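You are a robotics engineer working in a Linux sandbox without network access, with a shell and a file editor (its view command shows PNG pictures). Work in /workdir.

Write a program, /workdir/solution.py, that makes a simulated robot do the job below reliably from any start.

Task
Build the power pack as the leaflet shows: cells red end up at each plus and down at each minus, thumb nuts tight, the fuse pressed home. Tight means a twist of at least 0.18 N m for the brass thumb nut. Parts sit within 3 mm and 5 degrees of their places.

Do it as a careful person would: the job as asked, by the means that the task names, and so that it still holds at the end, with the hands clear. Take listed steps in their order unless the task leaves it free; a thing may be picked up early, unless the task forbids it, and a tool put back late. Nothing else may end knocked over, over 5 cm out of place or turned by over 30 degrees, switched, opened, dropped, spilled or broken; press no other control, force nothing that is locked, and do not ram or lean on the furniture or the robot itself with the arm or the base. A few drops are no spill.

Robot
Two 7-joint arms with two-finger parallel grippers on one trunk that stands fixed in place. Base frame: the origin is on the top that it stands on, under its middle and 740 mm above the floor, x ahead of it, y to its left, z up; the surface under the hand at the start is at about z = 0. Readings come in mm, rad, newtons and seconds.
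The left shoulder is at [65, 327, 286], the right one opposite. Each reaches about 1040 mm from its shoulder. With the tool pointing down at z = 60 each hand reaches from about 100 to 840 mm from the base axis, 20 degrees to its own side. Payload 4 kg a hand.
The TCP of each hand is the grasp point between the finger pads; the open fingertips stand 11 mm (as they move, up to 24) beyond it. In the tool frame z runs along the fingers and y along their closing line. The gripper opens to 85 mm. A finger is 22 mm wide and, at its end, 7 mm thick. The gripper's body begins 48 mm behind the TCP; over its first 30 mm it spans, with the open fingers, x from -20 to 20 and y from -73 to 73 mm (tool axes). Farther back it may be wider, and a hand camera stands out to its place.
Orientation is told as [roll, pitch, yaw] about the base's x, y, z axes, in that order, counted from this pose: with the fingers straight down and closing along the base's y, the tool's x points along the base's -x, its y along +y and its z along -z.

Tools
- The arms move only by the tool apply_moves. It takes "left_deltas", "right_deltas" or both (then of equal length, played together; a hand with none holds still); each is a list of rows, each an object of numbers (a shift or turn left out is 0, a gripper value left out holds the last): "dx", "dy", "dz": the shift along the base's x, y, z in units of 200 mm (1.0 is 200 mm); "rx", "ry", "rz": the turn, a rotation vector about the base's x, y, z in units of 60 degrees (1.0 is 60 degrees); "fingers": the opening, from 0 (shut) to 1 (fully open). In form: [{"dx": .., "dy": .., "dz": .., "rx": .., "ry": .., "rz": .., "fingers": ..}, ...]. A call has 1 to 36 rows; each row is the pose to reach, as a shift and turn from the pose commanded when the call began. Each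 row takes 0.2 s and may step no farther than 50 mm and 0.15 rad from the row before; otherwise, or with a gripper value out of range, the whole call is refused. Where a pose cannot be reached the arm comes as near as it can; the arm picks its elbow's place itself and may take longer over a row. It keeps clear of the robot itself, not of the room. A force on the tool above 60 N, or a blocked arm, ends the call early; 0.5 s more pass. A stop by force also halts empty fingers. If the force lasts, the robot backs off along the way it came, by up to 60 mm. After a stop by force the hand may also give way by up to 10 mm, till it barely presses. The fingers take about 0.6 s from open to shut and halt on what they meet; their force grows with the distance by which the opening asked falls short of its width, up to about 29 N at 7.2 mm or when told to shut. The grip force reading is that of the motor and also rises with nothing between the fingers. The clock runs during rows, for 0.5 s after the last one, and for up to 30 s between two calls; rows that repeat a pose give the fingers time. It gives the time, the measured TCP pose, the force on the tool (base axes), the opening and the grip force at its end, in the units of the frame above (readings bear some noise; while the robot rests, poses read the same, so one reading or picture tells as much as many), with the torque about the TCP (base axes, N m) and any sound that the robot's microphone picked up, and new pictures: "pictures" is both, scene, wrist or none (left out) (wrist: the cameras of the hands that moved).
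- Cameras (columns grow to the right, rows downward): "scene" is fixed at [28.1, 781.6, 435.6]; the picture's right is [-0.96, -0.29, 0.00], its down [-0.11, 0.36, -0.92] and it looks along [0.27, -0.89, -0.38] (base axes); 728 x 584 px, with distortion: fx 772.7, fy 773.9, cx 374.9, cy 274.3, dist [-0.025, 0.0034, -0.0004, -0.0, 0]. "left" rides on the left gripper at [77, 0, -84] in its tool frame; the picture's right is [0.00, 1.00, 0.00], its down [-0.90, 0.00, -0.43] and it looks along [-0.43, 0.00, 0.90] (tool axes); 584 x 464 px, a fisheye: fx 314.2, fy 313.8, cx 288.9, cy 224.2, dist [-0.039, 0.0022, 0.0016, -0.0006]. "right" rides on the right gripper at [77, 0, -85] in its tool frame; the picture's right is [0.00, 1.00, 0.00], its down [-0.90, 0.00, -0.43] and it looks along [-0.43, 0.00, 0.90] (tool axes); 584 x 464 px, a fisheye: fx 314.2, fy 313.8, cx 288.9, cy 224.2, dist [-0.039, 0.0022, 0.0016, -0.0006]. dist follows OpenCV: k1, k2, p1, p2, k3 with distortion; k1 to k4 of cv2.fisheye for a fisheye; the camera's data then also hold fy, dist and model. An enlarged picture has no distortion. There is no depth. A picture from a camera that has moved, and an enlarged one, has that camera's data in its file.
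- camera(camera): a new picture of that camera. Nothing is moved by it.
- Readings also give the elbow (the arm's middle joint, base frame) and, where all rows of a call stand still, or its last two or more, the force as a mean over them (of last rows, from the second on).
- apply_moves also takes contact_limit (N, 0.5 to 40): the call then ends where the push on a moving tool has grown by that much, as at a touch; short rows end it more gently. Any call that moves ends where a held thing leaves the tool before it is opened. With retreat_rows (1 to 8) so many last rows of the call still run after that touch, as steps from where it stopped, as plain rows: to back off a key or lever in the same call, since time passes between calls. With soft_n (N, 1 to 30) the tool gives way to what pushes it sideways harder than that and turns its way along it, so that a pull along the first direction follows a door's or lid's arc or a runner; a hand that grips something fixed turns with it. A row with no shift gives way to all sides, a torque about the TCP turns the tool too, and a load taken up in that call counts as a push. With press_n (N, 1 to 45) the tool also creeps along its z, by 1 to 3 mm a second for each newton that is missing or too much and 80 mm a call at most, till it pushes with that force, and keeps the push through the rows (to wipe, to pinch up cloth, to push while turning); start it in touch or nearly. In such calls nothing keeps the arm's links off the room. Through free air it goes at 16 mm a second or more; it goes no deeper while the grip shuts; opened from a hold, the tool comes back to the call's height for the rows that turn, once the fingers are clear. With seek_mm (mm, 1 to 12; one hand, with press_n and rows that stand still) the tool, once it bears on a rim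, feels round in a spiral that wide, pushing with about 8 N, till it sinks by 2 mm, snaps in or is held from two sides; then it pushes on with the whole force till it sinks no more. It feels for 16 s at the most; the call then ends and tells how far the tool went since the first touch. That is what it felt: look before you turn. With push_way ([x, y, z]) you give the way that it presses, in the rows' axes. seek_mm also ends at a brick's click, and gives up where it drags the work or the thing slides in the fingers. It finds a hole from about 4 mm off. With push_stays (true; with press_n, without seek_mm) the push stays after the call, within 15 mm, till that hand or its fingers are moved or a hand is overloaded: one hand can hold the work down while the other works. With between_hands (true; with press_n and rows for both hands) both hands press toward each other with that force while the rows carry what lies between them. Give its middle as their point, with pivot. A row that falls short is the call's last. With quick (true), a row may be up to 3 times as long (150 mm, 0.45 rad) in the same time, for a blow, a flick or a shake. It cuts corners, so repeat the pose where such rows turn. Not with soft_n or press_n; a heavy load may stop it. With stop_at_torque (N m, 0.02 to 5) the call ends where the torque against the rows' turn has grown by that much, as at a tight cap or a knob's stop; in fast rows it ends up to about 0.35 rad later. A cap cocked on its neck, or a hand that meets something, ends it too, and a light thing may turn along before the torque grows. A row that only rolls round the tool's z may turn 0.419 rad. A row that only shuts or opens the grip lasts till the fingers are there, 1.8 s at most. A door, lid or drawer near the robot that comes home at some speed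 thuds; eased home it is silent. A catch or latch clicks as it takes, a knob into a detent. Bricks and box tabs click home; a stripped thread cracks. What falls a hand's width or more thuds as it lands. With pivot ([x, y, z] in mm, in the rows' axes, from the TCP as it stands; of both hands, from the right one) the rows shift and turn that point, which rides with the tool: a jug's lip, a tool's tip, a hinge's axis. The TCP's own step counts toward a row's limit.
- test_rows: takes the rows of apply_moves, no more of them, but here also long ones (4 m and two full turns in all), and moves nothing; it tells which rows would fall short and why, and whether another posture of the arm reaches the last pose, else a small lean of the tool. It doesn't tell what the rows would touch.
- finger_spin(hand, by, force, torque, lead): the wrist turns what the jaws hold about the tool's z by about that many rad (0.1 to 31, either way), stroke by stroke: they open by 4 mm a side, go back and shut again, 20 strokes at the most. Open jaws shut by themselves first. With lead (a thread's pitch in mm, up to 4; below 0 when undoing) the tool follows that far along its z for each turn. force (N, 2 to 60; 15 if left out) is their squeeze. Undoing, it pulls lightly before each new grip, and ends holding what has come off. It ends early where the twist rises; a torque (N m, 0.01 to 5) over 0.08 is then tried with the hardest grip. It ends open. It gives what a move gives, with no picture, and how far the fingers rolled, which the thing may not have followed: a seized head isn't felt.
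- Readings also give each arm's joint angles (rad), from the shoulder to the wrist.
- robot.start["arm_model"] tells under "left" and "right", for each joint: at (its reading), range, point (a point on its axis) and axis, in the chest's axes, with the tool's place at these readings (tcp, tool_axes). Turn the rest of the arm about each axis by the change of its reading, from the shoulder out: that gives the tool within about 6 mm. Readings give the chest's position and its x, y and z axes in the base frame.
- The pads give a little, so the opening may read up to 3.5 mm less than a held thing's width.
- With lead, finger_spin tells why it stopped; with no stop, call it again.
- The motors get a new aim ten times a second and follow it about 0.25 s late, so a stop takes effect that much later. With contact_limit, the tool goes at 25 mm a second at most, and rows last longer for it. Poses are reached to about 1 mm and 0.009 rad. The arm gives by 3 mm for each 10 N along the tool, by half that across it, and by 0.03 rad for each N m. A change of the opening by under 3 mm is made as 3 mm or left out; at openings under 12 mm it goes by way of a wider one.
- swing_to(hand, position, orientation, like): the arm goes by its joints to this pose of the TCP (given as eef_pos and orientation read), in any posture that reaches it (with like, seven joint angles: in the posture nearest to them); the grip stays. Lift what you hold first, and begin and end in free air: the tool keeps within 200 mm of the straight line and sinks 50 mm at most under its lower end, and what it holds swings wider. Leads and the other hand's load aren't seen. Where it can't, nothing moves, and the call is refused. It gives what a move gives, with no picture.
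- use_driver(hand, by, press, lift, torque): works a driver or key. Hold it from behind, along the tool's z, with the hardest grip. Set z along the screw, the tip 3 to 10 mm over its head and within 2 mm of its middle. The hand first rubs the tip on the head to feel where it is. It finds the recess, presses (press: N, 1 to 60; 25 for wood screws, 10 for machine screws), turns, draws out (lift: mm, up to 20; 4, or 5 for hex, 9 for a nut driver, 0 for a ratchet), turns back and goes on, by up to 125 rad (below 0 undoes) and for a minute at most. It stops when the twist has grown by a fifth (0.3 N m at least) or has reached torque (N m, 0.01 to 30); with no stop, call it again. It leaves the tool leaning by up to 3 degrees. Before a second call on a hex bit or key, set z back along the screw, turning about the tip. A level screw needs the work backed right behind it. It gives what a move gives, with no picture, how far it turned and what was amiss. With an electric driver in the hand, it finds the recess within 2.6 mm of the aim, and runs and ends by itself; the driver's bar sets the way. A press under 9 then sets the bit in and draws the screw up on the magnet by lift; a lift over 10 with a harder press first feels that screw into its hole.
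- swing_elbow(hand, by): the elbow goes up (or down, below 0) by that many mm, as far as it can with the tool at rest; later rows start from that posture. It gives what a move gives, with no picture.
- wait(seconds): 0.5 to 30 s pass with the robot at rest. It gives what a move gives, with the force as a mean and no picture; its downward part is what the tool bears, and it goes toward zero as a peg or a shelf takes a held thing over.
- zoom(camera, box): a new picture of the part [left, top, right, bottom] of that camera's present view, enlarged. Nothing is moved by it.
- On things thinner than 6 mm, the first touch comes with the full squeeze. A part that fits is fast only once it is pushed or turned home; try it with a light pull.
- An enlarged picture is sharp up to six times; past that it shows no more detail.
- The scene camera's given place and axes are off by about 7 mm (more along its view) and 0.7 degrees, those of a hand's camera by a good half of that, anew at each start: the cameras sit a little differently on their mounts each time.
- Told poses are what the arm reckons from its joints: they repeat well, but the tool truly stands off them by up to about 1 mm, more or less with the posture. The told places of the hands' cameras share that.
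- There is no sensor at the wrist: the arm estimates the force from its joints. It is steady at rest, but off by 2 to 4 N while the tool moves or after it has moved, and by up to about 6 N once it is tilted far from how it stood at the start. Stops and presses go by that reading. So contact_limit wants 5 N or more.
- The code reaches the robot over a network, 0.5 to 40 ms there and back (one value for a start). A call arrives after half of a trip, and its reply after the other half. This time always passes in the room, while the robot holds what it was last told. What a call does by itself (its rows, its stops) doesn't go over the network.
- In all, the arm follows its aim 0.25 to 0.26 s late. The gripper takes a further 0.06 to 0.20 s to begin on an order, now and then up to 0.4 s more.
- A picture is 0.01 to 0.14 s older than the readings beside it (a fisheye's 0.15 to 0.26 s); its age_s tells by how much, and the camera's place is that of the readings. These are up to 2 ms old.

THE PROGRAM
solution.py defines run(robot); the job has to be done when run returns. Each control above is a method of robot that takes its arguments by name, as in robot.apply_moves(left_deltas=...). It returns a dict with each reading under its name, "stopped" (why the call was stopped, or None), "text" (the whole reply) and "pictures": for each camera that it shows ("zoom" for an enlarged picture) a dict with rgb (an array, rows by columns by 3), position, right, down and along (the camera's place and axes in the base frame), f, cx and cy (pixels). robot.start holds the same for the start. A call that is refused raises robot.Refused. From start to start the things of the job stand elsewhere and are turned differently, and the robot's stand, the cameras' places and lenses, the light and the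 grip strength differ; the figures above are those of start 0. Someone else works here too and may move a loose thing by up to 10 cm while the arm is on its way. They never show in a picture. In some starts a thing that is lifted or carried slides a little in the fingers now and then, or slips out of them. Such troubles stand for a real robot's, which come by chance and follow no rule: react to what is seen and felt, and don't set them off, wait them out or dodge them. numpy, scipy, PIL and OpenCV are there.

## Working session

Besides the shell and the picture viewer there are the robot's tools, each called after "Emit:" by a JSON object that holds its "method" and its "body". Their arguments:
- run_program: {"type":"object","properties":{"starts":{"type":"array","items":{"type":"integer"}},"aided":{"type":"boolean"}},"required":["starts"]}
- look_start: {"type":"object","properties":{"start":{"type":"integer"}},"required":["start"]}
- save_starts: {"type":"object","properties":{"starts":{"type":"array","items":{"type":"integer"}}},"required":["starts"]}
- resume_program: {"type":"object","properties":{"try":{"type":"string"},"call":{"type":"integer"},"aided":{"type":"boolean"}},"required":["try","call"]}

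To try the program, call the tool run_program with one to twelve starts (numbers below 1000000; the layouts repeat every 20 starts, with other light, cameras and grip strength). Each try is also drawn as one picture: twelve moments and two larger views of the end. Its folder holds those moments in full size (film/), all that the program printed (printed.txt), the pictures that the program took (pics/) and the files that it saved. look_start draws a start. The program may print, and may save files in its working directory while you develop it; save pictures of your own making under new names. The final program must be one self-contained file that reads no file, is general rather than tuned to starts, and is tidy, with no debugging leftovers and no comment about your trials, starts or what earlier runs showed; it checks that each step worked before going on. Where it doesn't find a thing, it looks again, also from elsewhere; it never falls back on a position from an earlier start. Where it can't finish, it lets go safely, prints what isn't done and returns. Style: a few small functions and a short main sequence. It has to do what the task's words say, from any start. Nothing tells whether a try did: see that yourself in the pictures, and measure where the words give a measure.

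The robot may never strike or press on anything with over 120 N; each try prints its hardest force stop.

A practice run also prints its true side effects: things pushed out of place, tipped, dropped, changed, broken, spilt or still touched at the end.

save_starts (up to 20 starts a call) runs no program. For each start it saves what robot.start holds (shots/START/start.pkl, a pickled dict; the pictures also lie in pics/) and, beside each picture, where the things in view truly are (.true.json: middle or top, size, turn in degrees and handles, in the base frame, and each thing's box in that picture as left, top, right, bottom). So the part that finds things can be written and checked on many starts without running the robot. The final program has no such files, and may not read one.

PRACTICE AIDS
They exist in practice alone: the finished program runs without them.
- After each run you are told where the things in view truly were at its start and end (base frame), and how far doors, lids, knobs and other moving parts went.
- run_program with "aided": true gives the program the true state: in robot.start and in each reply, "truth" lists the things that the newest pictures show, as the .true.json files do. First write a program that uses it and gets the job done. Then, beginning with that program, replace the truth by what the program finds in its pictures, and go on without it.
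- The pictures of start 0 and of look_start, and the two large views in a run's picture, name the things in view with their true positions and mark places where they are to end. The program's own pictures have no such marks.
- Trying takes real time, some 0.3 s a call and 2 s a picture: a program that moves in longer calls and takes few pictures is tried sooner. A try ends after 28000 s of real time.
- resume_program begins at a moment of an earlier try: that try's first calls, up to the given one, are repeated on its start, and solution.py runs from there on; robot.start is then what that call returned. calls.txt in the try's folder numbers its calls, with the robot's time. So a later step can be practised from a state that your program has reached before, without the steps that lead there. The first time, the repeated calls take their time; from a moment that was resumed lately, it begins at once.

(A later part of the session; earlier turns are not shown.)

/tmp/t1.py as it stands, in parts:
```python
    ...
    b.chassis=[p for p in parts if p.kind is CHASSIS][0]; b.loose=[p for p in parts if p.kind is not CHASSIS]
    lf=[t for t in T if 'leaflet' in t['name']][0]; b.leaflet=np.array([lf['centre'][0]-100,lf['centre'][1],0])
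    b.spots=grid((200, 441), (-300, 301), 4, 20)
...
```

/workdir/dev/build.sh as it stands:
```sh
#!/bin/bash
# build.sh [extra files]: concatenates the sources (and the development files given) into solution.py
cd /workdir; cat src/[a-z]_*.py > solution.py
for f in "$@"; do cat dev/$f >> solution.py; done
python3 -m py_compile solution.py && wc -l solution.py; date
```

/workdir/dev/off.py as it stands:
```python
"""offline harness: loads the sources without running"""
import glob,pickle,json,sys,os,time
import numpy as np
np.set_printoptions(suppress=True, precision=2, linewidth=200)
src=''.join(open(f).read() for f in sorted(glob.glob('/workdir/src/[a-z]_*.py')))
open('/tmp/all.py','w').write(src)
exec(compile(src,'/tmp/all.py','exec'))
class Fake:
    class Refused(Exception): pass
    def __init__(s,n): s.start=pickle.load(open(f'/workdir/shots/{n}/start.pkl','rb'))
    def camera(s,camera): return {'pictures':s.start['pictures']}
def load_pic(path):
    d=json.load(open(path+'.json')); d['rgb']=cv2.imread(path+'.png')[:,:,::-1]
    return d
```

```bash
cd /workdir && grep -h "PLAN fuse" runs/028_*/log.txt | cut -c1-160; diff src_028/e_plan.py src/e_plan.py
```

```text
  PLAN fuse [ 187.5 -215.    27.6] [223.15 -38.27  97.26] ('left', 0.66, 'lean', 0, 0) 0.3s
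  PLAN fuse [ 190.97 -212.22   12.35] [223.15 -38.27  97.26] ('left', 11.5, 'lean', 50, 40) 0.4s
  PLAN fuse [ 230.   -267.5    12.35] [332.56 -41.05  97.83] None 3.2s
  PLAN fuse [ 230.   -267.5    12.35] [ 420.   -120.      8.35] ('right', 6.41, 'lean', 30, 30) 5.2s
  PLAN fuse [ 230.4  -268.48   12.35] [332.56 -41.05  97.83] ('right', 13.39, 'lean', 42, 48) 1.0s
  PLAN fuse [ 285.  -140.    27.6] [330.15 -42.81  97.35] ('left', 0.82, 'lean', 10, 10) 1.5s
  PLAN fuse [ 305.  -142.5   27.6] [332.66 -41.1   97.48] ('left', 3.31, 'lean', 20, 20) 4.5s
  PLAN fuse [285.   -42.5   12.35] [332.63 -41.34  97.76] None 0.1s
  PLAN fuse [285.   -42.5   12.35] [ 320.   -300.      8.35] ('left', 7.09, 'lean', 10, 10) 5.3s
  PLAN fuse [289.07 -39.26  12.35] [332.63 -41.34  97.76] None 0.0s
  PLAN fuse [289.07 -39.26  12.35] [ 340.   -300.      8.35] None 0.0s
  PLAN fuse [289.07 -39.26  12.35] [ 260.   -240.      8.35] None 0.0s
  PLAN fuse [289.07 -39.26  12.35] [ 340.   -300.      8.35] None 0.0s
  PLAN fuse [289.07 -39.26  12.35] [ 260.   -240.      8.35] None 0.0s
  PLAN fuse [289.07 -39.26  12.35] [ 200.   -120.      8.35] None 0.0s
  PLAN fuse [289.07 -39.26  12.35] [440.   -40.     8.35] None 0.0s
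  PLAN fuse [289.07 -39.26  12.35] [440.   -40.     8.35] None 0.0s
  PLAN fuse [289.07 -39.26  12.35] [200.    20.     8.35] None 0.0s
  PLAN fuse [289.07 -39.26  12.35] [440.   -40.     8.35] None 0.0s
  PLAN fuse [289.07 -39.26  12.35] [ 340.   -300.      8.35] None 0.1s
  PLAN fuse [289.07 -39.26  12.35] [200.    20.     8.35] None 0.0s
  PLAN fuse [289.07 -39.26  12.35] [ 200.   -120.      8.35] None 0.0s
  PLAN fuse [289.07 -39.26  12.35] [ 200.   -120.      8.35] None 0.0s
  PLAN fuse [289.07 -39.26  12.35] [ 200.   -120.      8.35] None 0.0s
  PLAN fuse [289.07 -39.26  12.35] [ 200.   -120.      8.35] None 0.0s
  PLAN fuse [289.07 -39.26  12.35] [ 200.   -120.      8.35] None 0.0s
  PLAN fuse [289.07 -39.26  12.35] [ 200.   -120.      8.35] None 0.0s
  PLAN fuse [289.07 -39.26  12.35] [ 200.   -120.      8.35] None 0.0s
  PLAN fuse [289.07 -39.26  12.35] [ 200.   -120.      8.35] None 0.1s
  PLAN fuse [289.07 -39.26  12.35] [ 200.   -120.      8.35] None 0.1s
  PLAN fuse [289.07 -39.26  12.35] [ 200.   -120.      8.35] None 0.0s
  PLAN fuse [289.07 -39.26  12.35] [ 200.   -120.      8.35] None 0.0s
  PLAN fuse [289.07 -39.26  12.35] [ 200.   -120.      8.35] None 0.0s
  PLAN fuse [289.07 -39.26  12.35] [200.    20.     8.35] None 0.0s
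  PLAN fuse [289.07 -39.26  12.35] [200.    20.     8.35] None 0.0s
  PLAN fuse [289.07 -39.26  12.35] [200.    20.     8.35] None 0.0s
  PLAN fuse [289.07 -39.26  12.35] [200.    20.     8.35] None 0.0s
  PLAN fuse [289.07 -39.26  12.35] [200.    20.     8.35] None 0.0s
  PLAN fuse [289.07 -39.26  12.35] [200.    20.     8.35] None 0.0s
  PLAN fuse [289.07 -39.26  12.35] [200.    20.     8.35] None 0.0s
  PLAN fuse [289.07 -39.26  12.35] [200.    20.     8.35] None 0.0s
  PLAN fuse [289.07 -39.26  12.35] [200.    20.     8.35] None 0.0s
  PLAN fuse [289.07 -39.26  12.35] [200.    20.     8.35] None 0.0s
  PLAN fuse [289.07 -39.26  12.35] [200.    20.     8.35] None 0.0s
  PLAN fuse [289.07 -39.26  12.35] [ 260.   -240.      8.35] None 0.0s
  PLAN fuse [289.07 -39.26  12.35] [ 260.   -240.      8.35] None 0.0s
  PLAN fuse [289.07 -39.26  12.35] [ 260.   -240.      8.35] None 0.1s
  PLAN fuse [289.07 -39.26  12.35] [ 260.   -240.      8.35] None 0.1s
  PLAN fuse [289.07 -39.26  12.35] [ 260.   -240.      8.35] None 0.0s
  PLAN fuse [289.07 -39.26  12.35] [ 260.   -240.      8.35] None 0.0s
  PLAN fuse [289.07 -39.26  12.35] [ 260.   -240.      8.35] None 0.0s
  PLAN fuse [289.07 -39.26  12.35] [ 260.   -240.      8.35] None 0.1s
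  PLAN fuse [289.07 -39.26  12.35] [ 260.   -240.      8.35] None 0.1s
  PLAN fuse [289.07 -39.26  12.35] [ 260.   -240.      8.35] None 0.0s
  PLAN fuse [289.07 -39.26  12.35] [ 260.   -240.      8.35] None 0.0s
  PLAN fuse [289.07 -39.26  12.35] [ 340.   -300.      8.35] None 0.0s
  PLAN fuse [289.07 -39.26  12.35] [ 340.   -300.      8.35] None 0.0s
  PLAN fuse [289.07 -39.26  12.35] [ 340.   -300.      8.35] None 0.0s
  PLAN fuse [289.07 -39.26  12.35] [ 340.   -300.      8.35] None 0.0s
  PLAN fuse [289.07 -39.26  12.35] [ 340.   -300.      8.35] None 0.0s
  PLAN fuse [289.07 -39.26  12.35] [ 340.   -300.      8.35] None 0.0s
  PLAN fuse [289.07 -39.26  12.35] [ 340.   -300.      8.35] None 0.0s
  PLAN fuse [289.07 -39.26  12.35] [ 340.   -300.      8.35] None 0.0s
  PLAN fuse [289.07 -39.26  12.35] [ 340.   -300.      8.35] None 0.0s
  PLAN fuse [289.07 -39.26  12.35] [ 340.   -300.      8.35] None 0.0s
  PLAN fuse [289.07 -39.26  12.35] [440.   -40.     8.35] None 0.0s
  PLAN fuse [289.07 -39.26  12.35] [440.   -40.     8.35] None 0.0s
  PLAN fuse [289.07 -39.26  12.35] [440.   -40.     8.35] None 0.0s
  PLAN fuse [289.07 -39.26  12.35] [440.   -40.     8.35] None 0.0s
  PLAN fuse [289.07 -39.26  12.35] [440.   -40.     8.35] None 0.0s
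  PLAN fuse [289.07 -39.26  12.35] [440.   -40.     8.35] None 0.1s
  PLAN fuse [289.07 -39.26  12.35] [440.   -40.     8.35] None 0.0s
  PLAN fuse [289.07 -39.26  12.35] [440.   -40.     8.35] None 0.0s
  PLAN fuse [289.07 -39.26  12.35] [440.   -40.     8.35] None 0.0s
  PLAN fuse [289.07 -39.26  12.35] [440.   -40.     8.35] None 0.0s
  PLAN fuse [375.  -60.   27.6] [332.58 -41.18  97.7 ] ('right', 4.96, 'lean', 20, 20) 1.5s
  PLAN fuse [372.5 -60.   27.6] [329.83 -42.94  97.17] ('left', 1.35, 'lean', 10, 10) 1.8s
  PLAN fuse [ 195.  -267.5   27.6] [201.92 -51.32  97.17] ('left', 0.45, 'lean', 0, 0) 0.3s
  PLAN fuse [ 194.2  -264.34   27.6 ] [201.92 -51.32  97.17] ('left', 0.41, 'lean', 0, 0) 0.6s
  PLAN fuse [ 190.   -267.5    12.35] [308.38  20.78  97.11] None 3.0s
  PLAN fuse [ 190.   -267.5    12.35] [ 420.   -100.      8.35] None 8.9s
  PLAN fuse [ 190.   -267.5    12.35] [440.   -60.     8.35] None 8.2s
  PLAN fuse [ 190.   -267.5    12.35] [ 380.   -100.      8.35] ('left', 0.68, 'lean', 0, 0) 0.3s
  PLAN fuse [ 193.24 -266.35   12.35] [308.38  20.78  97.11] None 3.8s
  PLAN fuse [ 193.24 -266.35   12.35] [ 420.   -100.      8.35] None 9.4s
  PLAN fuse [ 193.24 -266.35   12.35] [440.   -60.     8.35] None 7.8s
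  PLAN fuse [ 193.24 -266.35   12.35] [ 380.   -100.      8.35] ('left', 0.68, 'lean', 0, 0) 0.3s
  PLAN fuse [ 190.   -267.5    12.35] [308.58  21.83  97.42] None 2.9s
  PLAN fuse [ 190.   -267.5    12.35] [ 320.   -240.      8.35] ('left', 1.4, 'lean', 0, 0) 4.2s
  PLAN fuse [ 193.21 -266.4    12.35] [308.58  21.83  97.42] None 4.1s
  PLAN fuse [ 193.21 -266.4    12.35] [ 320.   -240.      8.35] ('left', 1.41, 'lean', 0, 0) 1.9s
  PLAN fuse [ 190.   -267.5    12.35] [308.62  21.74  97.61] ('right', 13.63, 'lean', 42, 48) 1.5s
  PLAN fuse [ 189.91 -265.12   12.35] [308.62  21.74  97.61] None 0.0s
  PLAN fuse [ 189.91 -265.12   12.35] [ 300.   -260.      8.35] None 11.3s
  PLAN fuse [ 189.91 -265.12   12.35] [ 220.   -200.      8.35] None 9.0s
  PLAN fuse [ 189.91 -265.12   12.35] [ 300.   -260.      8.35] ('left', 0.58, 'lean', 0, 0) 0.3s
  PLAN fuse [ 190.   -267.5    12.35] [308.8   21.73  97.38] None 2.4s
  PLAN fuse [ 190.   -267.5    12.35] [ 320.   -260.      8.35] ('left', 1.4, 'lean', 0, 0) 3.9s
  PLAN fuse [ 193.17 -266.33   12.35] [308.8   21.73  97.38] None 4.2s
  PLAN fuse [ 193.17 -266.33   12.35] [ 320.   -260.      8.35] ('left', 1.41, 'lean', 0, 0) 2.1s
  PLAN fuse [ 192.5  -267.5    12.35] [308.52  21.85  97.54] ('right', 13.54, 'lean', 42, 48) 1.9s
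  PLAN fuse [ 201.75 -284.15   25.11] [308.52  21.85  97.54] ('left', 2.06, 'lean', 9, 0) 1.6s
  PLAN fuse [ 190.   -267.5    12.35] [308.5   21.84  97.72] ('right', 13.61, 'lean', 42, 48) 2.1s
  PLAN fuse [ 201.43 -285.51   26.34] [308.5   21.84  97.72] ('left', 2.62, 'lean', 11, 0) 1.8s
  PLAN fuse [ 242.5 -220.    27.6] [318.82  50.59  97.67] ('left', 0.88, 'lean', 0, 0) 0.3s
  PLAN fuse [ 242.72 -218.61   27.6 ] [318.82  50.59  97.67] ('left', 0.4, 'lean', 0, 0) 0.4s
  PLAN fuse [ 140.   -285.     12.35] [166.04 -34.18  97.97] None 0.0s
  PLAN fuse [ 140.   -285.     12.35] [ 200.   -220.      8.35] None 0.0s
  PLAN fuse [ 140.   -285.     12.35] [ 200.   -220.      8.35] None 0.0s
  PLAN fuse [ 140.   -285.     12.35] [ 200.   -220.      8.35] None 0.0s
  PLAN fuse [ 140.   -285.     12.35] [ 200.   -220.      8.35] None 0.0s
  PLAN fuse [ 140.   -285.     12.35] [ 320.   -100.      8.35] None 0.0s
  PLAN fuse [ 140.   -285.     12.35] [ 320.   -100.      8.35] None 0.0s
  PLAN fuse [ 140.   -285.     12.35] [360.   -20.     8.35] None 0.0s
  PLAN fuse [ 140.   -285.     12.35] [380.    20.     8.35] None 0.0s
  PLAN fuse [ 140.   -285.     12.35] [380.    20.     8.35] None 0.0s
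  PLAN fuse [ 140.   -285.     12.35] [360.   -20.     8.35] None 0.0s
  PLAN fuse [ 140.   -285.     12.35] [380.    20.     8.35] None 0.0s
  PLAN fuse [ 140.   -285.     12.35] [ 320.   -100.      8.35] None 0.0s
  PLAN fuse [ 140.   -285.     12.35] [340.   -60.     8.35] None 0.0s
  PLAN fuse [ 140.   -285.     12.35] [360.   -20.     8.35] None 0.0s
  PLAN fuse [ 140.   -285.     12.35] [340.   -60.     8.35] None 0.0s
  PLAN fuse [ 140.   -285.     12.35] [380.    20.     8.35] None 0.0s
  PLAN fuse [ 140.   -285.     12.35] [ 320.   -100.      8.35] None 0.0s
  PLAN fuse [ 140.   -285.     12.35] [360.   -20.     8.35] None 0.0s
  PLAN fuse [ 140.   -285.     12.35] [380.    20.     8.35] None 0.0s
  PLAN fuse [ 140.   -285.     12.35] [360.   -20.     8.35] None 0.0s
  PLAN fuse [ 140.   -285.     12.35] [360.   -20.     8.35] None 0.0s
  PLAN fuse [ 140.   -285.     12.35] [380.    20.     8.35] None 0.0s
  PLAN fuse [ 140.   -285.     12.35] [340.   -60.     8.35] None 0.0s
  PLAN fuse [ 140.   -285.     12.35] [380.    20.     8.35] None 0.0s
  PLAN fuse [ 140.   -285.     12.35] [ 320.   -100.      8.35] None 0.0s
  PLAN fuse [ 140.   -285.     12.35] [360.   -20.     8.35] None 0.0s
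  PLAN fuse [ 140.   -285.     12.35] [340.   -60.     8.35] None 0.0s
  PLAN fuse [ 140.   -285.     12.35] [340.   -60.     8.35] None 0.0s
  PLAN fuse [ 140.   -285.     12.35] [340.   -60.     8.35] None 0.0s
  PLAN fuse [ 140.   -285.     12.35] [380.    20.     8.35] None 0.0s
  PLAN fuse [ 140.   -285.     12.35] [ 320.   -100.      8.35] None 0.0s
  PLAN fuse [ 140.   -285.     12.35] [ 200.   -220.      8.35] None 0.0s
  PLAN fuse [ 140.   -285.     12.35] [360.   -20.     8.35] None 0.0s
  PLAN fuse [ 140.   -285.     12.35] [ 320.   -100.      8.35] None 0.0s
  PLAN fuse [ 140.   -285.     12.35] [ 320.   -100.      8.35] None 0.0s
  PLAN fuse [ 140.   -285.     12.35] [ 320.   -100.      8.35] None 0.0s
  PLAN fuse [ 140.   -285.     12.35] [360.   -20.     8.35] None 0.0s
  PLAN fuse [ 140.   -285.     12.35] [360.   -20.     8.35] None 0.0s
  PLAN fuse [ 140.   -285.     12.35] [ 200.   -220.      8.35] None 0.0s
  PLAN fuse [ 140.   -285.     12.35] [ 200.   -220.      8.35] None 0.0s
  PLAN fuse [ 140.   -285.     12.35] [ 200.   -220.      8.35] None 0.0s
  PLAN fuse [ 140.   -285.     12.35] [ 200.   -220.      8.35] None 0.0s
  PLAN fuse [ 140.   -285.     12.35] [ 200.   -220.      8.35] None 0.0s
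  PLAN fuse [ 140.   -285.     12.35] [ 200.   -220.      8.35] None 0.0s
  PLAN fuse [ 140.   -285.     12.35] [ 200.   -220.      8.35] None 0.0s
  PLAN fuse [ 140.   -285.     12.35] [ 200.   -220.      8.35] None 0.0s
  PLAN fuse [ 140.   -285.     12.35] [ 320.   -100.      8.35] None 0.0s
  PLAN fuse [ 140.   -285.     12.35] [ 320.   -100.      8.35] None 0.0s
  PLAN fuse [ 140.   -285.     12.35] [ 320.   -100.      8.35] None 0.0s
  PLAN fuse [ 140.   -285.     12.35] [ 320.   -100.      8.35] None 0.0s
  PLAN fuse [ 140.   -285.     12.35] [340.   -60.     8.35] None 0.0s
  PLAN fuse [ 140.   -285.     12.35] [340.   -60.     8.35] None 0.0s
  PLAN fuse [ 140.   -285.     12.35] [340.   -60.     8.35] None 0.0s
  PLAN fuse [ 140.   -285.     12.35] [340.   -60.     8.35] None 0.0s
  PLAN fuse [ 140.   -285.     12.35] [340.   -60.     8.35] None 0.0s
  PLAN fuse [ 140.   -285.     12.35] [340.   -60.     8.35] None 0.0s
  PLAN fuse [ 140.   -285.     12.35] [340.   -60.     8.35] None 0.0s
  PLAN fuse [ 140.   -285.     12.35] [360.   -20.     8.35] None 0.0s
  PLAN fuse [ 140.   -285.     12.35] [360.   -20.     8.35] None 0.0s
  PLAN fuse [ 140.   -285.     12.35] [360.   -20.     8.35] None 0.0s
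  PLAN fuse [ 140.   -285.     12.35] [380.    20.     8.35] None 0.0s
  PLAN fuse [ 140.   -285.     12.35] [380.    20.     8.35] None 0.0s
  PLAN fuse [ 140.   -285.     12.35] [380.    20.     8.35] None 0.0s
  PLAN fuse [ 140.   -285.     12.35] [380.    20.     8.35] None 0.0s
  PLAN fuse [ 140.   -285.     12.35] [380.    20.     8.35] None 0.0s
  PLAN fuse [ 142.5  -285.     12.35] [165.83 -34.31  97.96] None 0.0s
  PLAN fuse [ 142.5  -285.     12.35] [ 200.   -240.      8.35] None 0.0s
  PLAN fuse [ 142.5  -285.     12.35] [380.    80.     8.35] None 0.0s
  PLAN fuse [ 142.5  -285.     12.35] [380.    80.     8.35] None 0.0s
  PLAN fuse [ 142.5  -285.     12.35] [ 200.   -240.      8.35] None 0.0s
  PLAN fuse [ 142.5  -285.     12.35] [360.     0.     8.35] None 0.0s
  PLAN fuse [ 142.5  -285.     12.35] [360.     0.     8.35] None 0.0s
  PLAN fuse [ 142.5  -285.     12.35] [380.    80.     8.35] None 0.0s
  PLAN fuse [ 142.5  -285.     12.35] [300.    40.     8.35] None 0.0s
  PLAN fuse [ 142.5  -285.     12.35] [360.     0.     8.35] None 0.0s
  PLAN fuse [ 142.5  -285.     12.35] [340.   -80.     8.35] None 0.0s
  PLAN fuse [ 142.5  -285.     12.35] [300.    40.     8.35] None 0.0s
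  PLAN fuse [ 142.5  -285.     12.35] [ 200.   -240.      8.35] None 0.0s
  PLAN fuse [ 142.5  -285.     12.35] [360.     0.     8.35] None 0.0s
  PLAN fuse [ 142.5  -285.     12.35] [300.    40.     8.35] None 0.0s
  PLAN fuse [ 142.5  -285.     12.35] [340.   -80.     8.35] None 0.0s
  PLAN fuse [ 142.5  -285.     12.35] [360.     0.     8.35] None 0.0s
  PLAN fuse [ 142.5  -285.     12.35] [340.   -80.     8.35] None 0.0s
  PLAN fuse [ 142.5  -285.     12.35] [380.    80.     8.35] None 0.0s
  PLAN fuse [ 142.5  -285.     12.35] [300.    40.     8.35] None 0.0s
  PLAN fuse [ 142.5  -285.     12.35] [380.    80.     8.35] None 0.0s
  PLAN fuse [ 142.5  -285.     12.35] [360.     0.     8.35] None 0.0s
  PLAN fuse [ 142.5  -285.     12.35] [360.     0.     8.35] None 0.0s
  PLAN fuse [ 142.5  -285.     12.35] [380.    80.     8.35] None 0.0s
  PLAN fuse [ 142.5  -285.     12.35] [340.   -80.     8.35] None 0.0s
  PLAN fuse [ 142.5  -285.     12.35] [380.    80.     8.35] None 0.0s
  PLAN fuse [ 142.5  -285.     12.35] [300.    40.     8.35] None 0.0s
  PLAN fuse [ 142.5  -285.     12.35] [300.    40.     8.35] None 0.0s
  PLAN fuse [ 142.5  -285.     12.35] [340.   -80.     8.35] None 0.0s
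  PLAN fuse [ 142.5  -285.     12.35] [340.   -80.     8.35] None 0.0s
  PLAN fuse [ 142.5  -285.     12.35] [340.   -80.     8.35] None 0.0s
< truncated lines 204-345 >
...80.      8.35] None 0.0s
  PLAN fuse [ 140.   -285.     12.35] [ 240.   -280.      8.35] None 0.0s
  PLAN fuse [ 140.   -285.     12.35] [ 240.   -280.      8.35] None 0.0s
  PLAN fuse [ 140.   -285.     12.35] [ 240.   -280.      8.35] None 0.0s
  PLAN fuse [ 140.   -285.     12.35] [ 240.   -280.      8.35] None 0.0s
  PLAN fuse [ 140.   -285.     12.35] [ 240.   -280.      8.35] None 0.0s
  PLAN fuse [ 140.   -285.     12.35] [320.   -80.     8.35] None 0.0s
  PLAN fuse [ 140.   -285.     12.35] [320.   -80.     8.35] None 0.0s
  PLAN fuse [ 140.   -285.     12.35] [320.   -80.     8.35] None 0.0s
  PLAN fuse [ 140.   -285.     12.35] [320.   -80.     8.35] None 0.0s
  PLAN fuse [ 140.   -285.     12.35] [340.   -20.     8.35] None 0.0s
  PLAN fuse [ 140.   -285.     12.35] [340.   -20.     8.35] None 0.0s
  PLAN fuse [ 140.   -285.     12.35] [340.   -20.     8.35] None 0.0s
  PLAN fuse [ 140.   -285.     12.35] [340.   -20.     8.35] None 0.0s
  PLAN fuse [ 140.   -285.     12.35] [340.   -20.     8.35] None 0.0s
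  PLAN fuse [ 140.   -285.     12.35] [340.   -20.     8.35] None 0.0s
  PLAN fuse [ 140.   -285.     12.35] [360.    40.     8.35] None 0.0s
  PLAN fuse [ 140.   -285.     12.35] [360.    40.     8.35] None 0.0s
  PLAN fuse [ 140.   -285.     12.35] [360.    40.     8.35] None 0.0s
  PLAN fuse [ 140.   -285.     12.35] [360.    40.     8.35] None 0.0s
  PLAN fuse [ 140.   -285.     12.35] [380.   100.     8.35] None 0.0s
  PLAN fuse [ 140.   -285.     12.35] [380.   100.     8.35] None 0.0s
  PLAN fuse [ 140.   -285.     12.35] [380.   100.     8.35] None 0.0s
  PLAN fuse [ 140.   -285.     12.35] [380.   100.     8.35] None 0.0s
  PLAN fuse [ 140.   -285.     12.35] [380.   100.     8.35] None 0.0s
  PLAN fuse [ 140.   -285.     12.35] [380.   100.     8.35] None 0.0s
  PLAN fuse [ 142.5  -285.     12.35] [164.67 -31.22  97.73] None 0.0s
  PLAN fuse [ 142.5  -285.     12.35] [ 200.   -220.      8.35] None 0.0s
  PLAN fuse [ 142.5  -285.     12.35] [ 200.   -220.      8.35] None 0.0s
  PLAN fuse [ 142.5  -285.     12.35] [ 200.   -220.      8.35] None 0.0s
  PLAN fuse [ 142.5  -285.     12.35] [ 200.   -220.      8.35] None 0.0s
  PLAN fuse [ 142.5  -285.     12.35] [380.    40.     8.35] None 0.0s
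  PLAN fuse [ 142.5  -285.     12.35] [360.   -60.     8.35] None 0.0s
  PLAN fuse [ 142.5  -285.     12.35] [360.   -60.     8.35] None 0.0s
  PLAN fuse [ 142.5  -285.     12.35] [360.   -60.     8.35] None 0.0s
  PLAN fuse [ 142.5  -285.     12.35] [380.    40.     8.35] None 0.0s
  PLAN fuse [ 142.5  -285.     12.35] [380.    40.     8.35] None 0.0s
  PLAN fuse [ 142.5  -285.     12.35] [380.    40.     8.35] None 0.0s
  PLAN fuse [ 142.5  -285.     12.35] [320.    40.     8.35] None 0.0s
  PLAN fuse [ 142.5  -285.     12.35] [320.    40.     8.35] None 0.0s
  PLAN fuse [ 142.5  -285.     12.35] [380.    40.     8.35] None 0.0s
  PLAN fuse [ 142.5  -285.     12.35] [280.    60.     8.35] None 0.0s
  PLAN fuse [ 142.5  -285.     12.35] [280.    60.     8.35] None 0.0s
  PLAN fuse [ 142.5  -285.     12.35] [320.    40.     8.35] None 0.0s
  PLAN fuse [ 142.5  -285.     12.35] [360.   -60.     8.35] None 0.0s
  PLAN fuse [ 142.5  -285.     12.35] [360.   -60.     8.35] None 0.0s
  PLAN fuse [ 142.5  -285.     12.35] [380.    40.     8.35] None 0.0s
  PLAN fuse [ 142.5  -285.     12.35] [320.    40.     8.35] None 0.0s
  PLAN fuse [ 142.5  -285.     12.35] [360.   -60.     8.35] None 0.0s
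  PLAN fuse [ 142.5  -285.     12.35] [360.   -60.     8.35] None 0.0s
  PLAN fuse [ 142.5  -285.     12.35] [280.    60.     8.35] None 0.0s
  PLAN fuse [ 142.5  -285.     12.35] [360.   -60.     8.35] None 0.0s
  PLAN fuse [ 142.5  -285.     12.35] [320.    40.     8.35] None 0.0s
  PLAN fuse [ 142.5  -285.     12.35] [380.    40.     8.35] None 0.0s
  PLAN fuse [ 142.5  -285.     12.35] [320.    40.     8.35] None 0.0s
  PLAN fuse [ 142.5  -285.     12.35] [280.    60.     8.35] None 0.0s
  PLAN fuse [ 142.5  -285.     12.35] [ 200.   -220.      8.35] None 0.0s
  PLAN fuse [ 142.5  -285.     12.35] [380.    40.     8.35] None 0.0s
  PLAN fuse [ 142.5  -285.     12.35] [280.    60.     8.35] None 0.0s
  PLAN fuse [ 142.5  -285.     12.35] [280.    60.     8.35] None 0.0s
  PLAN fuse [ 142.5  -285.     12.35] [ 200.   -220.      8.35] None 0.0s
  PLAN fuse [ 142.5  -285.     12.35] [ 200.   -220.      8.35] None 0.0s
  PLAN fuse [ 142.5  -285.     12.35] [ 200.   -220.      8.35] None 0.0s
  PLAN fuse [ 142.5  -285.     12.35] [ 200.   -220.      8.35] None 0.0s
  PLAN fuse [ 142.5  -285.     12.35] [ 200.   -220.      8.35] None 0.0s
  PLAN fuse [ 142.5  -285.     12.35] [ 200.   -220.      8.35] None 0.0s
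  PLAN fuse [ 142.5  -285.     12.35] [ 200.   -220.      8.35] None 0.0s
  PLAN fuse [ 142.5  -285.     12.35] [ 200.   -220.      8.35] None 0.0s
  PLAN fuse [ 142.5  -285.     12.35] [280.    60.     8.35] None 0.0s
  PLAN fuse [ 142.5  -285.     12.35] [280.    60.     8.35] None 0.0s
  PLAN fuse [ 142.5  -285.     12.35] [280.    60.     8.35] None 0.0s
  PLAN fuse [ 142.5  -285.     12.35] [280.    60.     8.35] None 0.0s
  PLAN fuse [ 142.5  -285.     12.35] [280.    60.     8.35] None 0.0s
  PLAN fuse [ 142.5  -285.     12.35] [280.    60.     8.35] None 0.0s
  PLAN fuse [ 142.5  -285.     12.35] [280.    60.     8.35] None 0.1s
  PLAN fuse [ 142.5  -285.     12.35] [320.    40.     8.35] None 0.0s
  PLAN fuse [ 142.5  -285.     12.35] [320.    40.     8.35] None 0.0s
  PLAN fuse [ 142.5  -285.     12.35] [320.    40.     8.35] None 0.0s
  PLAN fuse [ 142.5  -285.     12.35] [320.    40.     8.35] None 0.0s
  PLAN fuse [ 142.5  -285.     12.35] [320.    40.     8.35] None 0.0s
  PLAN fuse [ 142.5  -285.     12.35] [320.    40.     8.35] None 0.0s
  PLAN fuse [ 142.5  -285.     12.35] [320.    40.     8.35] None 0.0s
  PLAN fuse [ 142.5  -285.     12.35] [360.   -60.     8.35] None 0.0s
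  PLAN fuse [ 142.5  -285.     12.35] [360.   -60.     8.35] None 0.0s
  PLAN fuse [ 142.5  -285.     12.35] [360.   -60.     8.35] None 0.0s
  PLAN fuse [ 142.5  -285.     12.35] [360.   -60.     8.35] None 0.0s
  PLAN fuse [ 142.5  -285.     12.35] [360.   -60.     8.35] None 0.0s
  PLAN fuse [ 142.5  -285.     12.35] [380.    40.     8.35] None 0.0s
  PLAN fuse [ 142.5  -285.     12.35] [380.    40.     8.35] None 0.0s
  PLAN fuse [ 142.5  -285.     12.35] [380.    40.     8.35] None 0.0s
  PLAN fuse [ 142.5  -285.     12.35] [380.    40.     8.35] None 0.0s
  PLAN fuse [ 142.5  -285.     12.35] [380.    40.     8.35] None 0.0s
  PLAN fuse [ 140.   -285.     12.35] [165.75 -33.98  97.75] None 0.0s
  PLAN fuse [ 140.   -285.     12.35] [ 200.   -220.      8.35] None 0.0s
  PLAN fuse [ 140.   -285.     12.35] [ 200.   -220.      8.35] None 0.0s
  PLAN fuse [ 140.   -285.     12.35] [320.    80.     8.35] None 0.0s
  PLAN fuse [ 140.   -285.     12.35] [320.    80.     8.35] None 0.0s
  PLAN fuse [ 140.   -285.     12.35] [ 200.   -220.      8.35] None 0.0s
  PLAN fuse [ 140.   -285.     12.35] [320.    80.     8.35] None 0.0s
  PLAN fuse [ 140.   -285.     12.35] [380.   -40.     8.35] None 0.0s
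  PLAN fuse [ 140.   -285.     12.35] [ 200.   -220.      8.35] None 0.0s
  PLAN fuse [ 140.   -285.     12.35] [380.   -40.     8.35] None 0.0s
  PLAN fuse [ 140.   -285.     12.35] [380.   -40.     8.35] None 0.0s
  PLAN fuse [ 140.   -285.     12.35] [360.   -80.     8.35] None 0.0s
  PLAN fuse [ 140.   -285.     12.35] [320.    80.     8.35] None 0.0s
  PLAN fuse [ 140.   -285.     12.35] [360.   -80.     8.35] None 0.0s
  PLAN fuse [ 140.   -285.     12.35] [300.   -80.     8.35] None 0.0s
  PLAN fuse [ 140.   -285.     12.35] [360.   -80.     8.35] None 0.0s
  PLAN fuse [ 140.   -285.     12.35] [360.   -80.     8.35] None 0.0s
  PLAN fuse [ 140.   -285.     12.35] [380.   -40.     8.35] None 0.0s
  PLAN fuse [ 140.   -285.     12.35] [360.   -80.     8.35] None 0.0s
  PLAN fuse [ 140.   -285.     12.35] [380.   -40.     8.35] None 0.0s
  PLAN fuse [ 140.   -285.     12.35] [320.    80.     8.35] None 0.0s
  PLAN fuse [ 140.   -285.     12.35] [380.   -40.     8.35] None 0.0s
  PLAN fuse [ 140.   -285.     12.35] [320.    80.     8.35] None 0.0s
  PLAN fuse [ 140.   -285.     12.35] [300.   -80.     8.35] None 0.0s
  PLAN fuse [ 140.   -285.     12.35] [380.   -40.     8.35] None 0.0s
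  PLAN fuse [ 140.   -285.     12.35] [300.   -80.     8.35] None 0.0s
  PLAN fuse [ 140.   -285.     12.35] [300.   -80.     8.35] None 0.0s
  PLAN fuse [ 140.   -285.     12.35] [360.   -80.     8.35] None 0.0s
  PLAN fuse [ 140.   -285.     12.35] [380.   -40.     8.35] None 0.0s
  PLAN fuse [ 140.   -285.     12.35] [300.   -80.     8.35] None 0.0s
  PLAN fuse [ 140.   -285.     12.35] [320.    80.     8.35] None 0.0s
  PLAN fuse [ 140.   -285.     12.35] [360.   -80.     8.35] None 0.0s
  PLAN fuse [ 140.   -285.     12.35] [300.   -80.     8.35] None 0.0s
  PLAN fuse [ 140.   -285.     12.35] [360.   -80.     8.35] None 0.0s
  PLAN fuse [ 140.   -285.     12.35] [ 200.   -220.      8.35] None 0.0s
  PLAN fuse [ 140.   -285.     12.35] [320.    80.     8.35] None 0.0s
  PLAN fuse [ 140.   -285.     12.35] [ 200.   -220.      8.35] None 0.0s
  PLAN fuse [ 140.   -285.     12.35] [ 200.   -220.      8.35] None 0.0s
  PLAN fuse [ 140.   -285.     12.35] [ 200.   -220.      8.35] None 0.0s
  PLAN fuse [ 140.   -285.     12.35] [ 200.   -220.      8.35] None 0.0s
  PLAN fuse [ 140.   -285.     12.35] [ 200.   -220.      8.35] None 0.0s
  PLAN fuse [ 140.   -285.     12.35] [ 200.   -220.      8.35] None 0.0s
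  PLAN fuse [ 140.   -285.     12.35] [ 200.   -220.      8.35] None 0.0s
  PLAN fuse [ 140.   -285.     12.35] [ 200.   -220.      8.35] None 0.0s
  PLAN fuse [ 140.   -285.     12.35] [300.   -80.     8.35] None 0.0s
  PLAN fuse [ 140.   -285.     12.35] [300.   -80.     8.35] None 0.0s
  PLAN fuse [ 140.   -285.     12.35] [300.   -80.     8.35] None 0.0s
  PLAN fuse [ 140.   -285.     12.35] [300.   -80.     8.35] None 0.0s
  PLAN fuse [ 140.   -285.     12.35] [300.   -80.     8.35] None 0.0s
  PLAN fuse [ 140.   -285.     12.35] [300.   -80.     8.35] None 0.0s
  PLAN fuse [ 140.   -285.     12.35] [300.   -80.     8.35] None 0.0s
  PLAN fuse [ 140.   -285.     12.35] [320.    80.     8.35] None 0.0s
  PLAN fuse [ 140.   -285.     12.35] [320.    80.     8.35] None 0.0s
  PLAN fuse [ 140.   -285.     12.35] [320.    80.     8.35] None 0.0s
  PLAN fuse [ 140.   -285.     12.35] [320.    80.     8.35] None 0.0s
  PLAN fuse [ 140.   -285.     12.35] [320.    80.     8.35] None 0.0s
  PLAN fuse [ 140.   -285.     12.35] [360.   -80.     8.35] None 0.0s
  PLAN fuse [ 140.   -285.     12.35] [360.   -80.     8.35] None 0.0s
  PLAN fuse [ 140.   -285.     12.35] [360.   -80.     8.35] None 0.0s
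  PLAN fuse [ 140.   -285.     12.35] [360.   -80.     8.35] None 0.0s
  PLAN fuse [ 140.   -285.     12.35] [360.   -80.     8.35] None 0.0s
  PLAN fuse [ 140.   -285.     12.35] [380.   -40.     8.35] None 0.0s
  PLAN fuse [ 140.   -285.     12.35] [380.   -40.     8.35] None 0.0s
  PLAN fuse [ 140.   -285.     12.35] [380.   -40.     8.35] None 0.0s
  PLAN fuse [ 140.   -285.     12.35] [380.   -40.     8.35] None 0.0s
  PLAN fuse [ 140.   -285.     12.35] [380.   -40.     8.35] None 0.0s
  PLAN fuse [ 147.5  -242.5    12.35] [160.68  34.36  98.18] None 0.1s
  PLAN fuse [ 147.5  -242.5    12.35] [380.    80.     8.35] ('left', 1.16, 'lean', 10, 10) 1.6s
  PLAN fuse [ 149.64 -245.15   12.35] [160.68  34.36  98.18] None 0.1s
  PLAN fuse [ 149.64 -245.15   12.35] [380.    80.     8.35] ('left', 0.67, 'lean', 10, 10) 2.3s
  PLAN fuse [380.38  80.3    4.15] [160.25  34.85  97.63] ('right', 13.13, 'lean', 42, 48) 2.8s
  PLAN fuse [379.13  82.32   4.35] [160.25  34.85  97.63] ('right', 11.91, 'lean', 42, 48) 0.6s
16c16,18
<     square, tool, tip = axes(part.at, across, down), frame(turn=Y * lean), fingertip(part.kind.grip)
---
>     square, tool = axes(part.at, across, down), frame(turn=Y * lean)
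>     low, high = bounds(apply(inv(square) @ part.pose, part.kind.hold))
>     tip = fingertip(high[1] - low[1])
18d19
<     low, high = bounds(apply(inv(square), part.body))
22c23
<     return square @ shifted(tool, (middle - bite[0], 0, sink))
---
>     return square @ shifted(tool, (middle - bite[0], (low[1] + high[1]) / 2, sink))
26c27
<     """Every way to take a part: the part, turned so that the fingers close along its y, and the tool pose."""
---
>     """Every way to take a part across its y axis, or by its ends if it lies: the part so turned, and the tool pose."""
30,34c31,35
<         x, across, z = turned.pose[:3, :3].T
<         if abs(across[2]) < levelest + 0.06:
<             down = min((z, -z) if part.upright else (x, -x), key=lambda v: v[2])
<             for side, lean in product((1, -1), LEANS):
<                 yield turned, finger_pose(turned, across * side, down, lean)
---
>         x, y, z = turned.pose[:3, :3].T
>         down = min((z, -z) if part.upright else (x, -x), key=lambda v: v[2])
>         if abs(y[2]) < levelest + 0.06:
>             for across, lean in product((y, -y) if part.upright else (y, -y, z, -z), LEANS):
>                 yield turned, finger_pose(turned, across, down, lean)
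62c63
<     if lean_of(poses[0]) > 0.93 or abs(poses[0][2, 1]) > 0.5:
---
>     if poses[0][2, 2] > -0.6 or abs(poses[0][2, 1]) > 0.5:
72,75c73,78
<     """The cost and the tool pose for each goal at which the hand can set down what it holds."""
<     tools = [goal @ inv(held.pose) for goal in goals]
<     costs = [awkwardness(arm, [tool, shifted(tool, UP * 60)], held.kind.grip + PLAY, room) for tool in tools]
<     return [(cost, tool) for cost, tool in zip(costs, tools) if cost < np.inf]
---
>     """The cost and the tool pose for each goal at which the hand can set down what it holds, the best first."""
>     opening, release, options = held.span + PLAY, inv(held.pose), []
>     for extra, goal in goals:
>         tool = goal @ release
>         options.append((extra + awkwardness(arm, [tool, shifted(tool, UP * 60)], opening, room), tool))
>     return sorted((option for option in options if option[0] < np.inf), key=lambda option: option[0])
84c87
<     """The ways to take a part and bring it to one of the goal poses, the best first."""
---
>     """The ways to take a part and bring it to one of the goals (a cost and a pose each), the best first."""
89c92
<         picking = awkwardness(arm, way, part.kind.grip + PLAY, room) + detour(arm, grasp)
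---
>         picking = awkwardness(arm, way, held.span + PLAY, room) + detour(arm, grasp) + 2 * abs(held.pose[1, 2])
94c97,98
<             plans += [Plan(picking + cost + abs(twist - last) / 8, arm, turned, grasp, end) for cost, end, last in ends[key]]
---
>             mine = [Plan(picking + cost + abs(twist - last) / 8, arm, turned, grasp, end) for cost, end, last in ends[key]]
>             plans += sorted(mine, key=lambda plan: plan.cost)[:7:3]
```

```bash
cd /workdir && sed -i "s/lf=\[t for t in T if 'leaflet' in t\['name'\]\]\[0\];/lf=([t for t in T if 'leaflet' in t['name']]+[{'centre':[600,0]}])[0];/" /tmp/t1.py && python3 /tmp/t1.py $(seq 5 19) | cut -c1-150
```

```text
5 fuse [ 230.73 -266.58   13.  ] direct 1 [('right', 16.4, 42, 48, 29)] 0.1
6 fuse [ 195.  -266.    28.6] direct 13 [('left', 0.6, 0, 0, 29), ('left', 1.1, 10, 10, 29), ('left', 1.3, 10, 10, 29)] 0.1
7 fuse [ 205.86 -320.49   13.  ] direct 1 [('left', 12.1, 42, 48, 29)] 0.1
8 fuse [ 207.17 -260.38   13.  ] direct 0 [] 0.1
    staged 130 60 [('left', 12.6, 0, 0, 29), ('left', 13.0, 10, 10, 29), ('left', 13.2, 10, 10, 29)] 7.1
9 fuse [ 192.23 -267.02   13.  ] direct 1 [('right', 12.8, 42, 48, 29)] 0.1
10 fuse [ 192.4 -254.    13. ] direct 0 [] 0.1
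    staged 130 54 [('left', 11.7, 0, 0, 29), ('left', 11.8, 10, 10, 29), ('left', 12.1, 0, 0, 29)] 8.3
11 fuse [ 208.9  -264.09   13.  ] direct 0 [] 0.1
    staged 130 42 [('left', 11.8, 0, 0, 29), ('left', 12.0, 10, 10, 29), ('left', 12.3, 10, 10, 29)] 8.3
12 fuse [ 206.83 -181.38   13.  ] direct 4 [('left', 11.8, 42, 48, 29), ('right', 13.1, 42, 48, 29), ('left', 13.9, 42, 48, 29)] 0.1
13 fuse [ 205.42 -243.73   13.  ] direct 1 [('left', 11.3, 42, 48, 29)] 0.1
14 fuse [ 204.43 -305.19   13.  ] direct 1 [('left', 16.8, 42, 48, 29)] 0.1
15 fuse [ 242.  -217.    28.6] direct 26 [('left', 0.1, 0, 0, 29), ('left', 0.5, 0, 0, 29), ('left', 0.7, 10, 10, 29)] 0.1
16 fuse [ 144.17 -286.38   13.  ] direct 0 [] 0.1
    staged 130 15 [('left', 14.8, 10, 10, 30), ('left', 15.1, 10, 10, 30), ('left', 15.5, 10, 10, 30)] 7.1
17 fuse [ 220.08 -250.6    13.  ] direct 0 [] 0.1
    staged 130 48 [('left', 11.6, 0, 0, 29), ('left', 12.1, 10, 10, 29), ('left', 12.2, 10, 10, 29)] 7.6
17 cell [142. 319.   9.] direct 0 [] 0.1
    staged 1680 6 [('right', 13.9, 20, 20, 18), ('right', 14.0, 10, 10, 18), ('right', 14.7, 20, 20, 18)] 17.9
18 fuse [ 150.4  -243.08   13.  ] direct 0 [] 0.1
    staged 130 30 [('left', 14.4, 0, 0, 30), ('left', 14.7, 0, 0, 29), ('left', 15.0, 0, 0, 30)] 7.2
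19 fuse [ 186.77 -299.8    13.  ] direct 0 [] 0.1
    staged 130 39 [('left', 12.0, 0, 0, 29), ('left', 12.9, 10, 10, 29), ('left', 14.0, 0, 0, 30)] 7.4
```

```bash
cd /workdir && dev/build.sh debug.py && nproc && free -g | head -2
```

```text
1363 solution.py
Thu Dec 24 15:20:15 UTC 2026
2
               total        used        free      shared  buff/cache   available
Mem:               3           0           3           0           0           3
```

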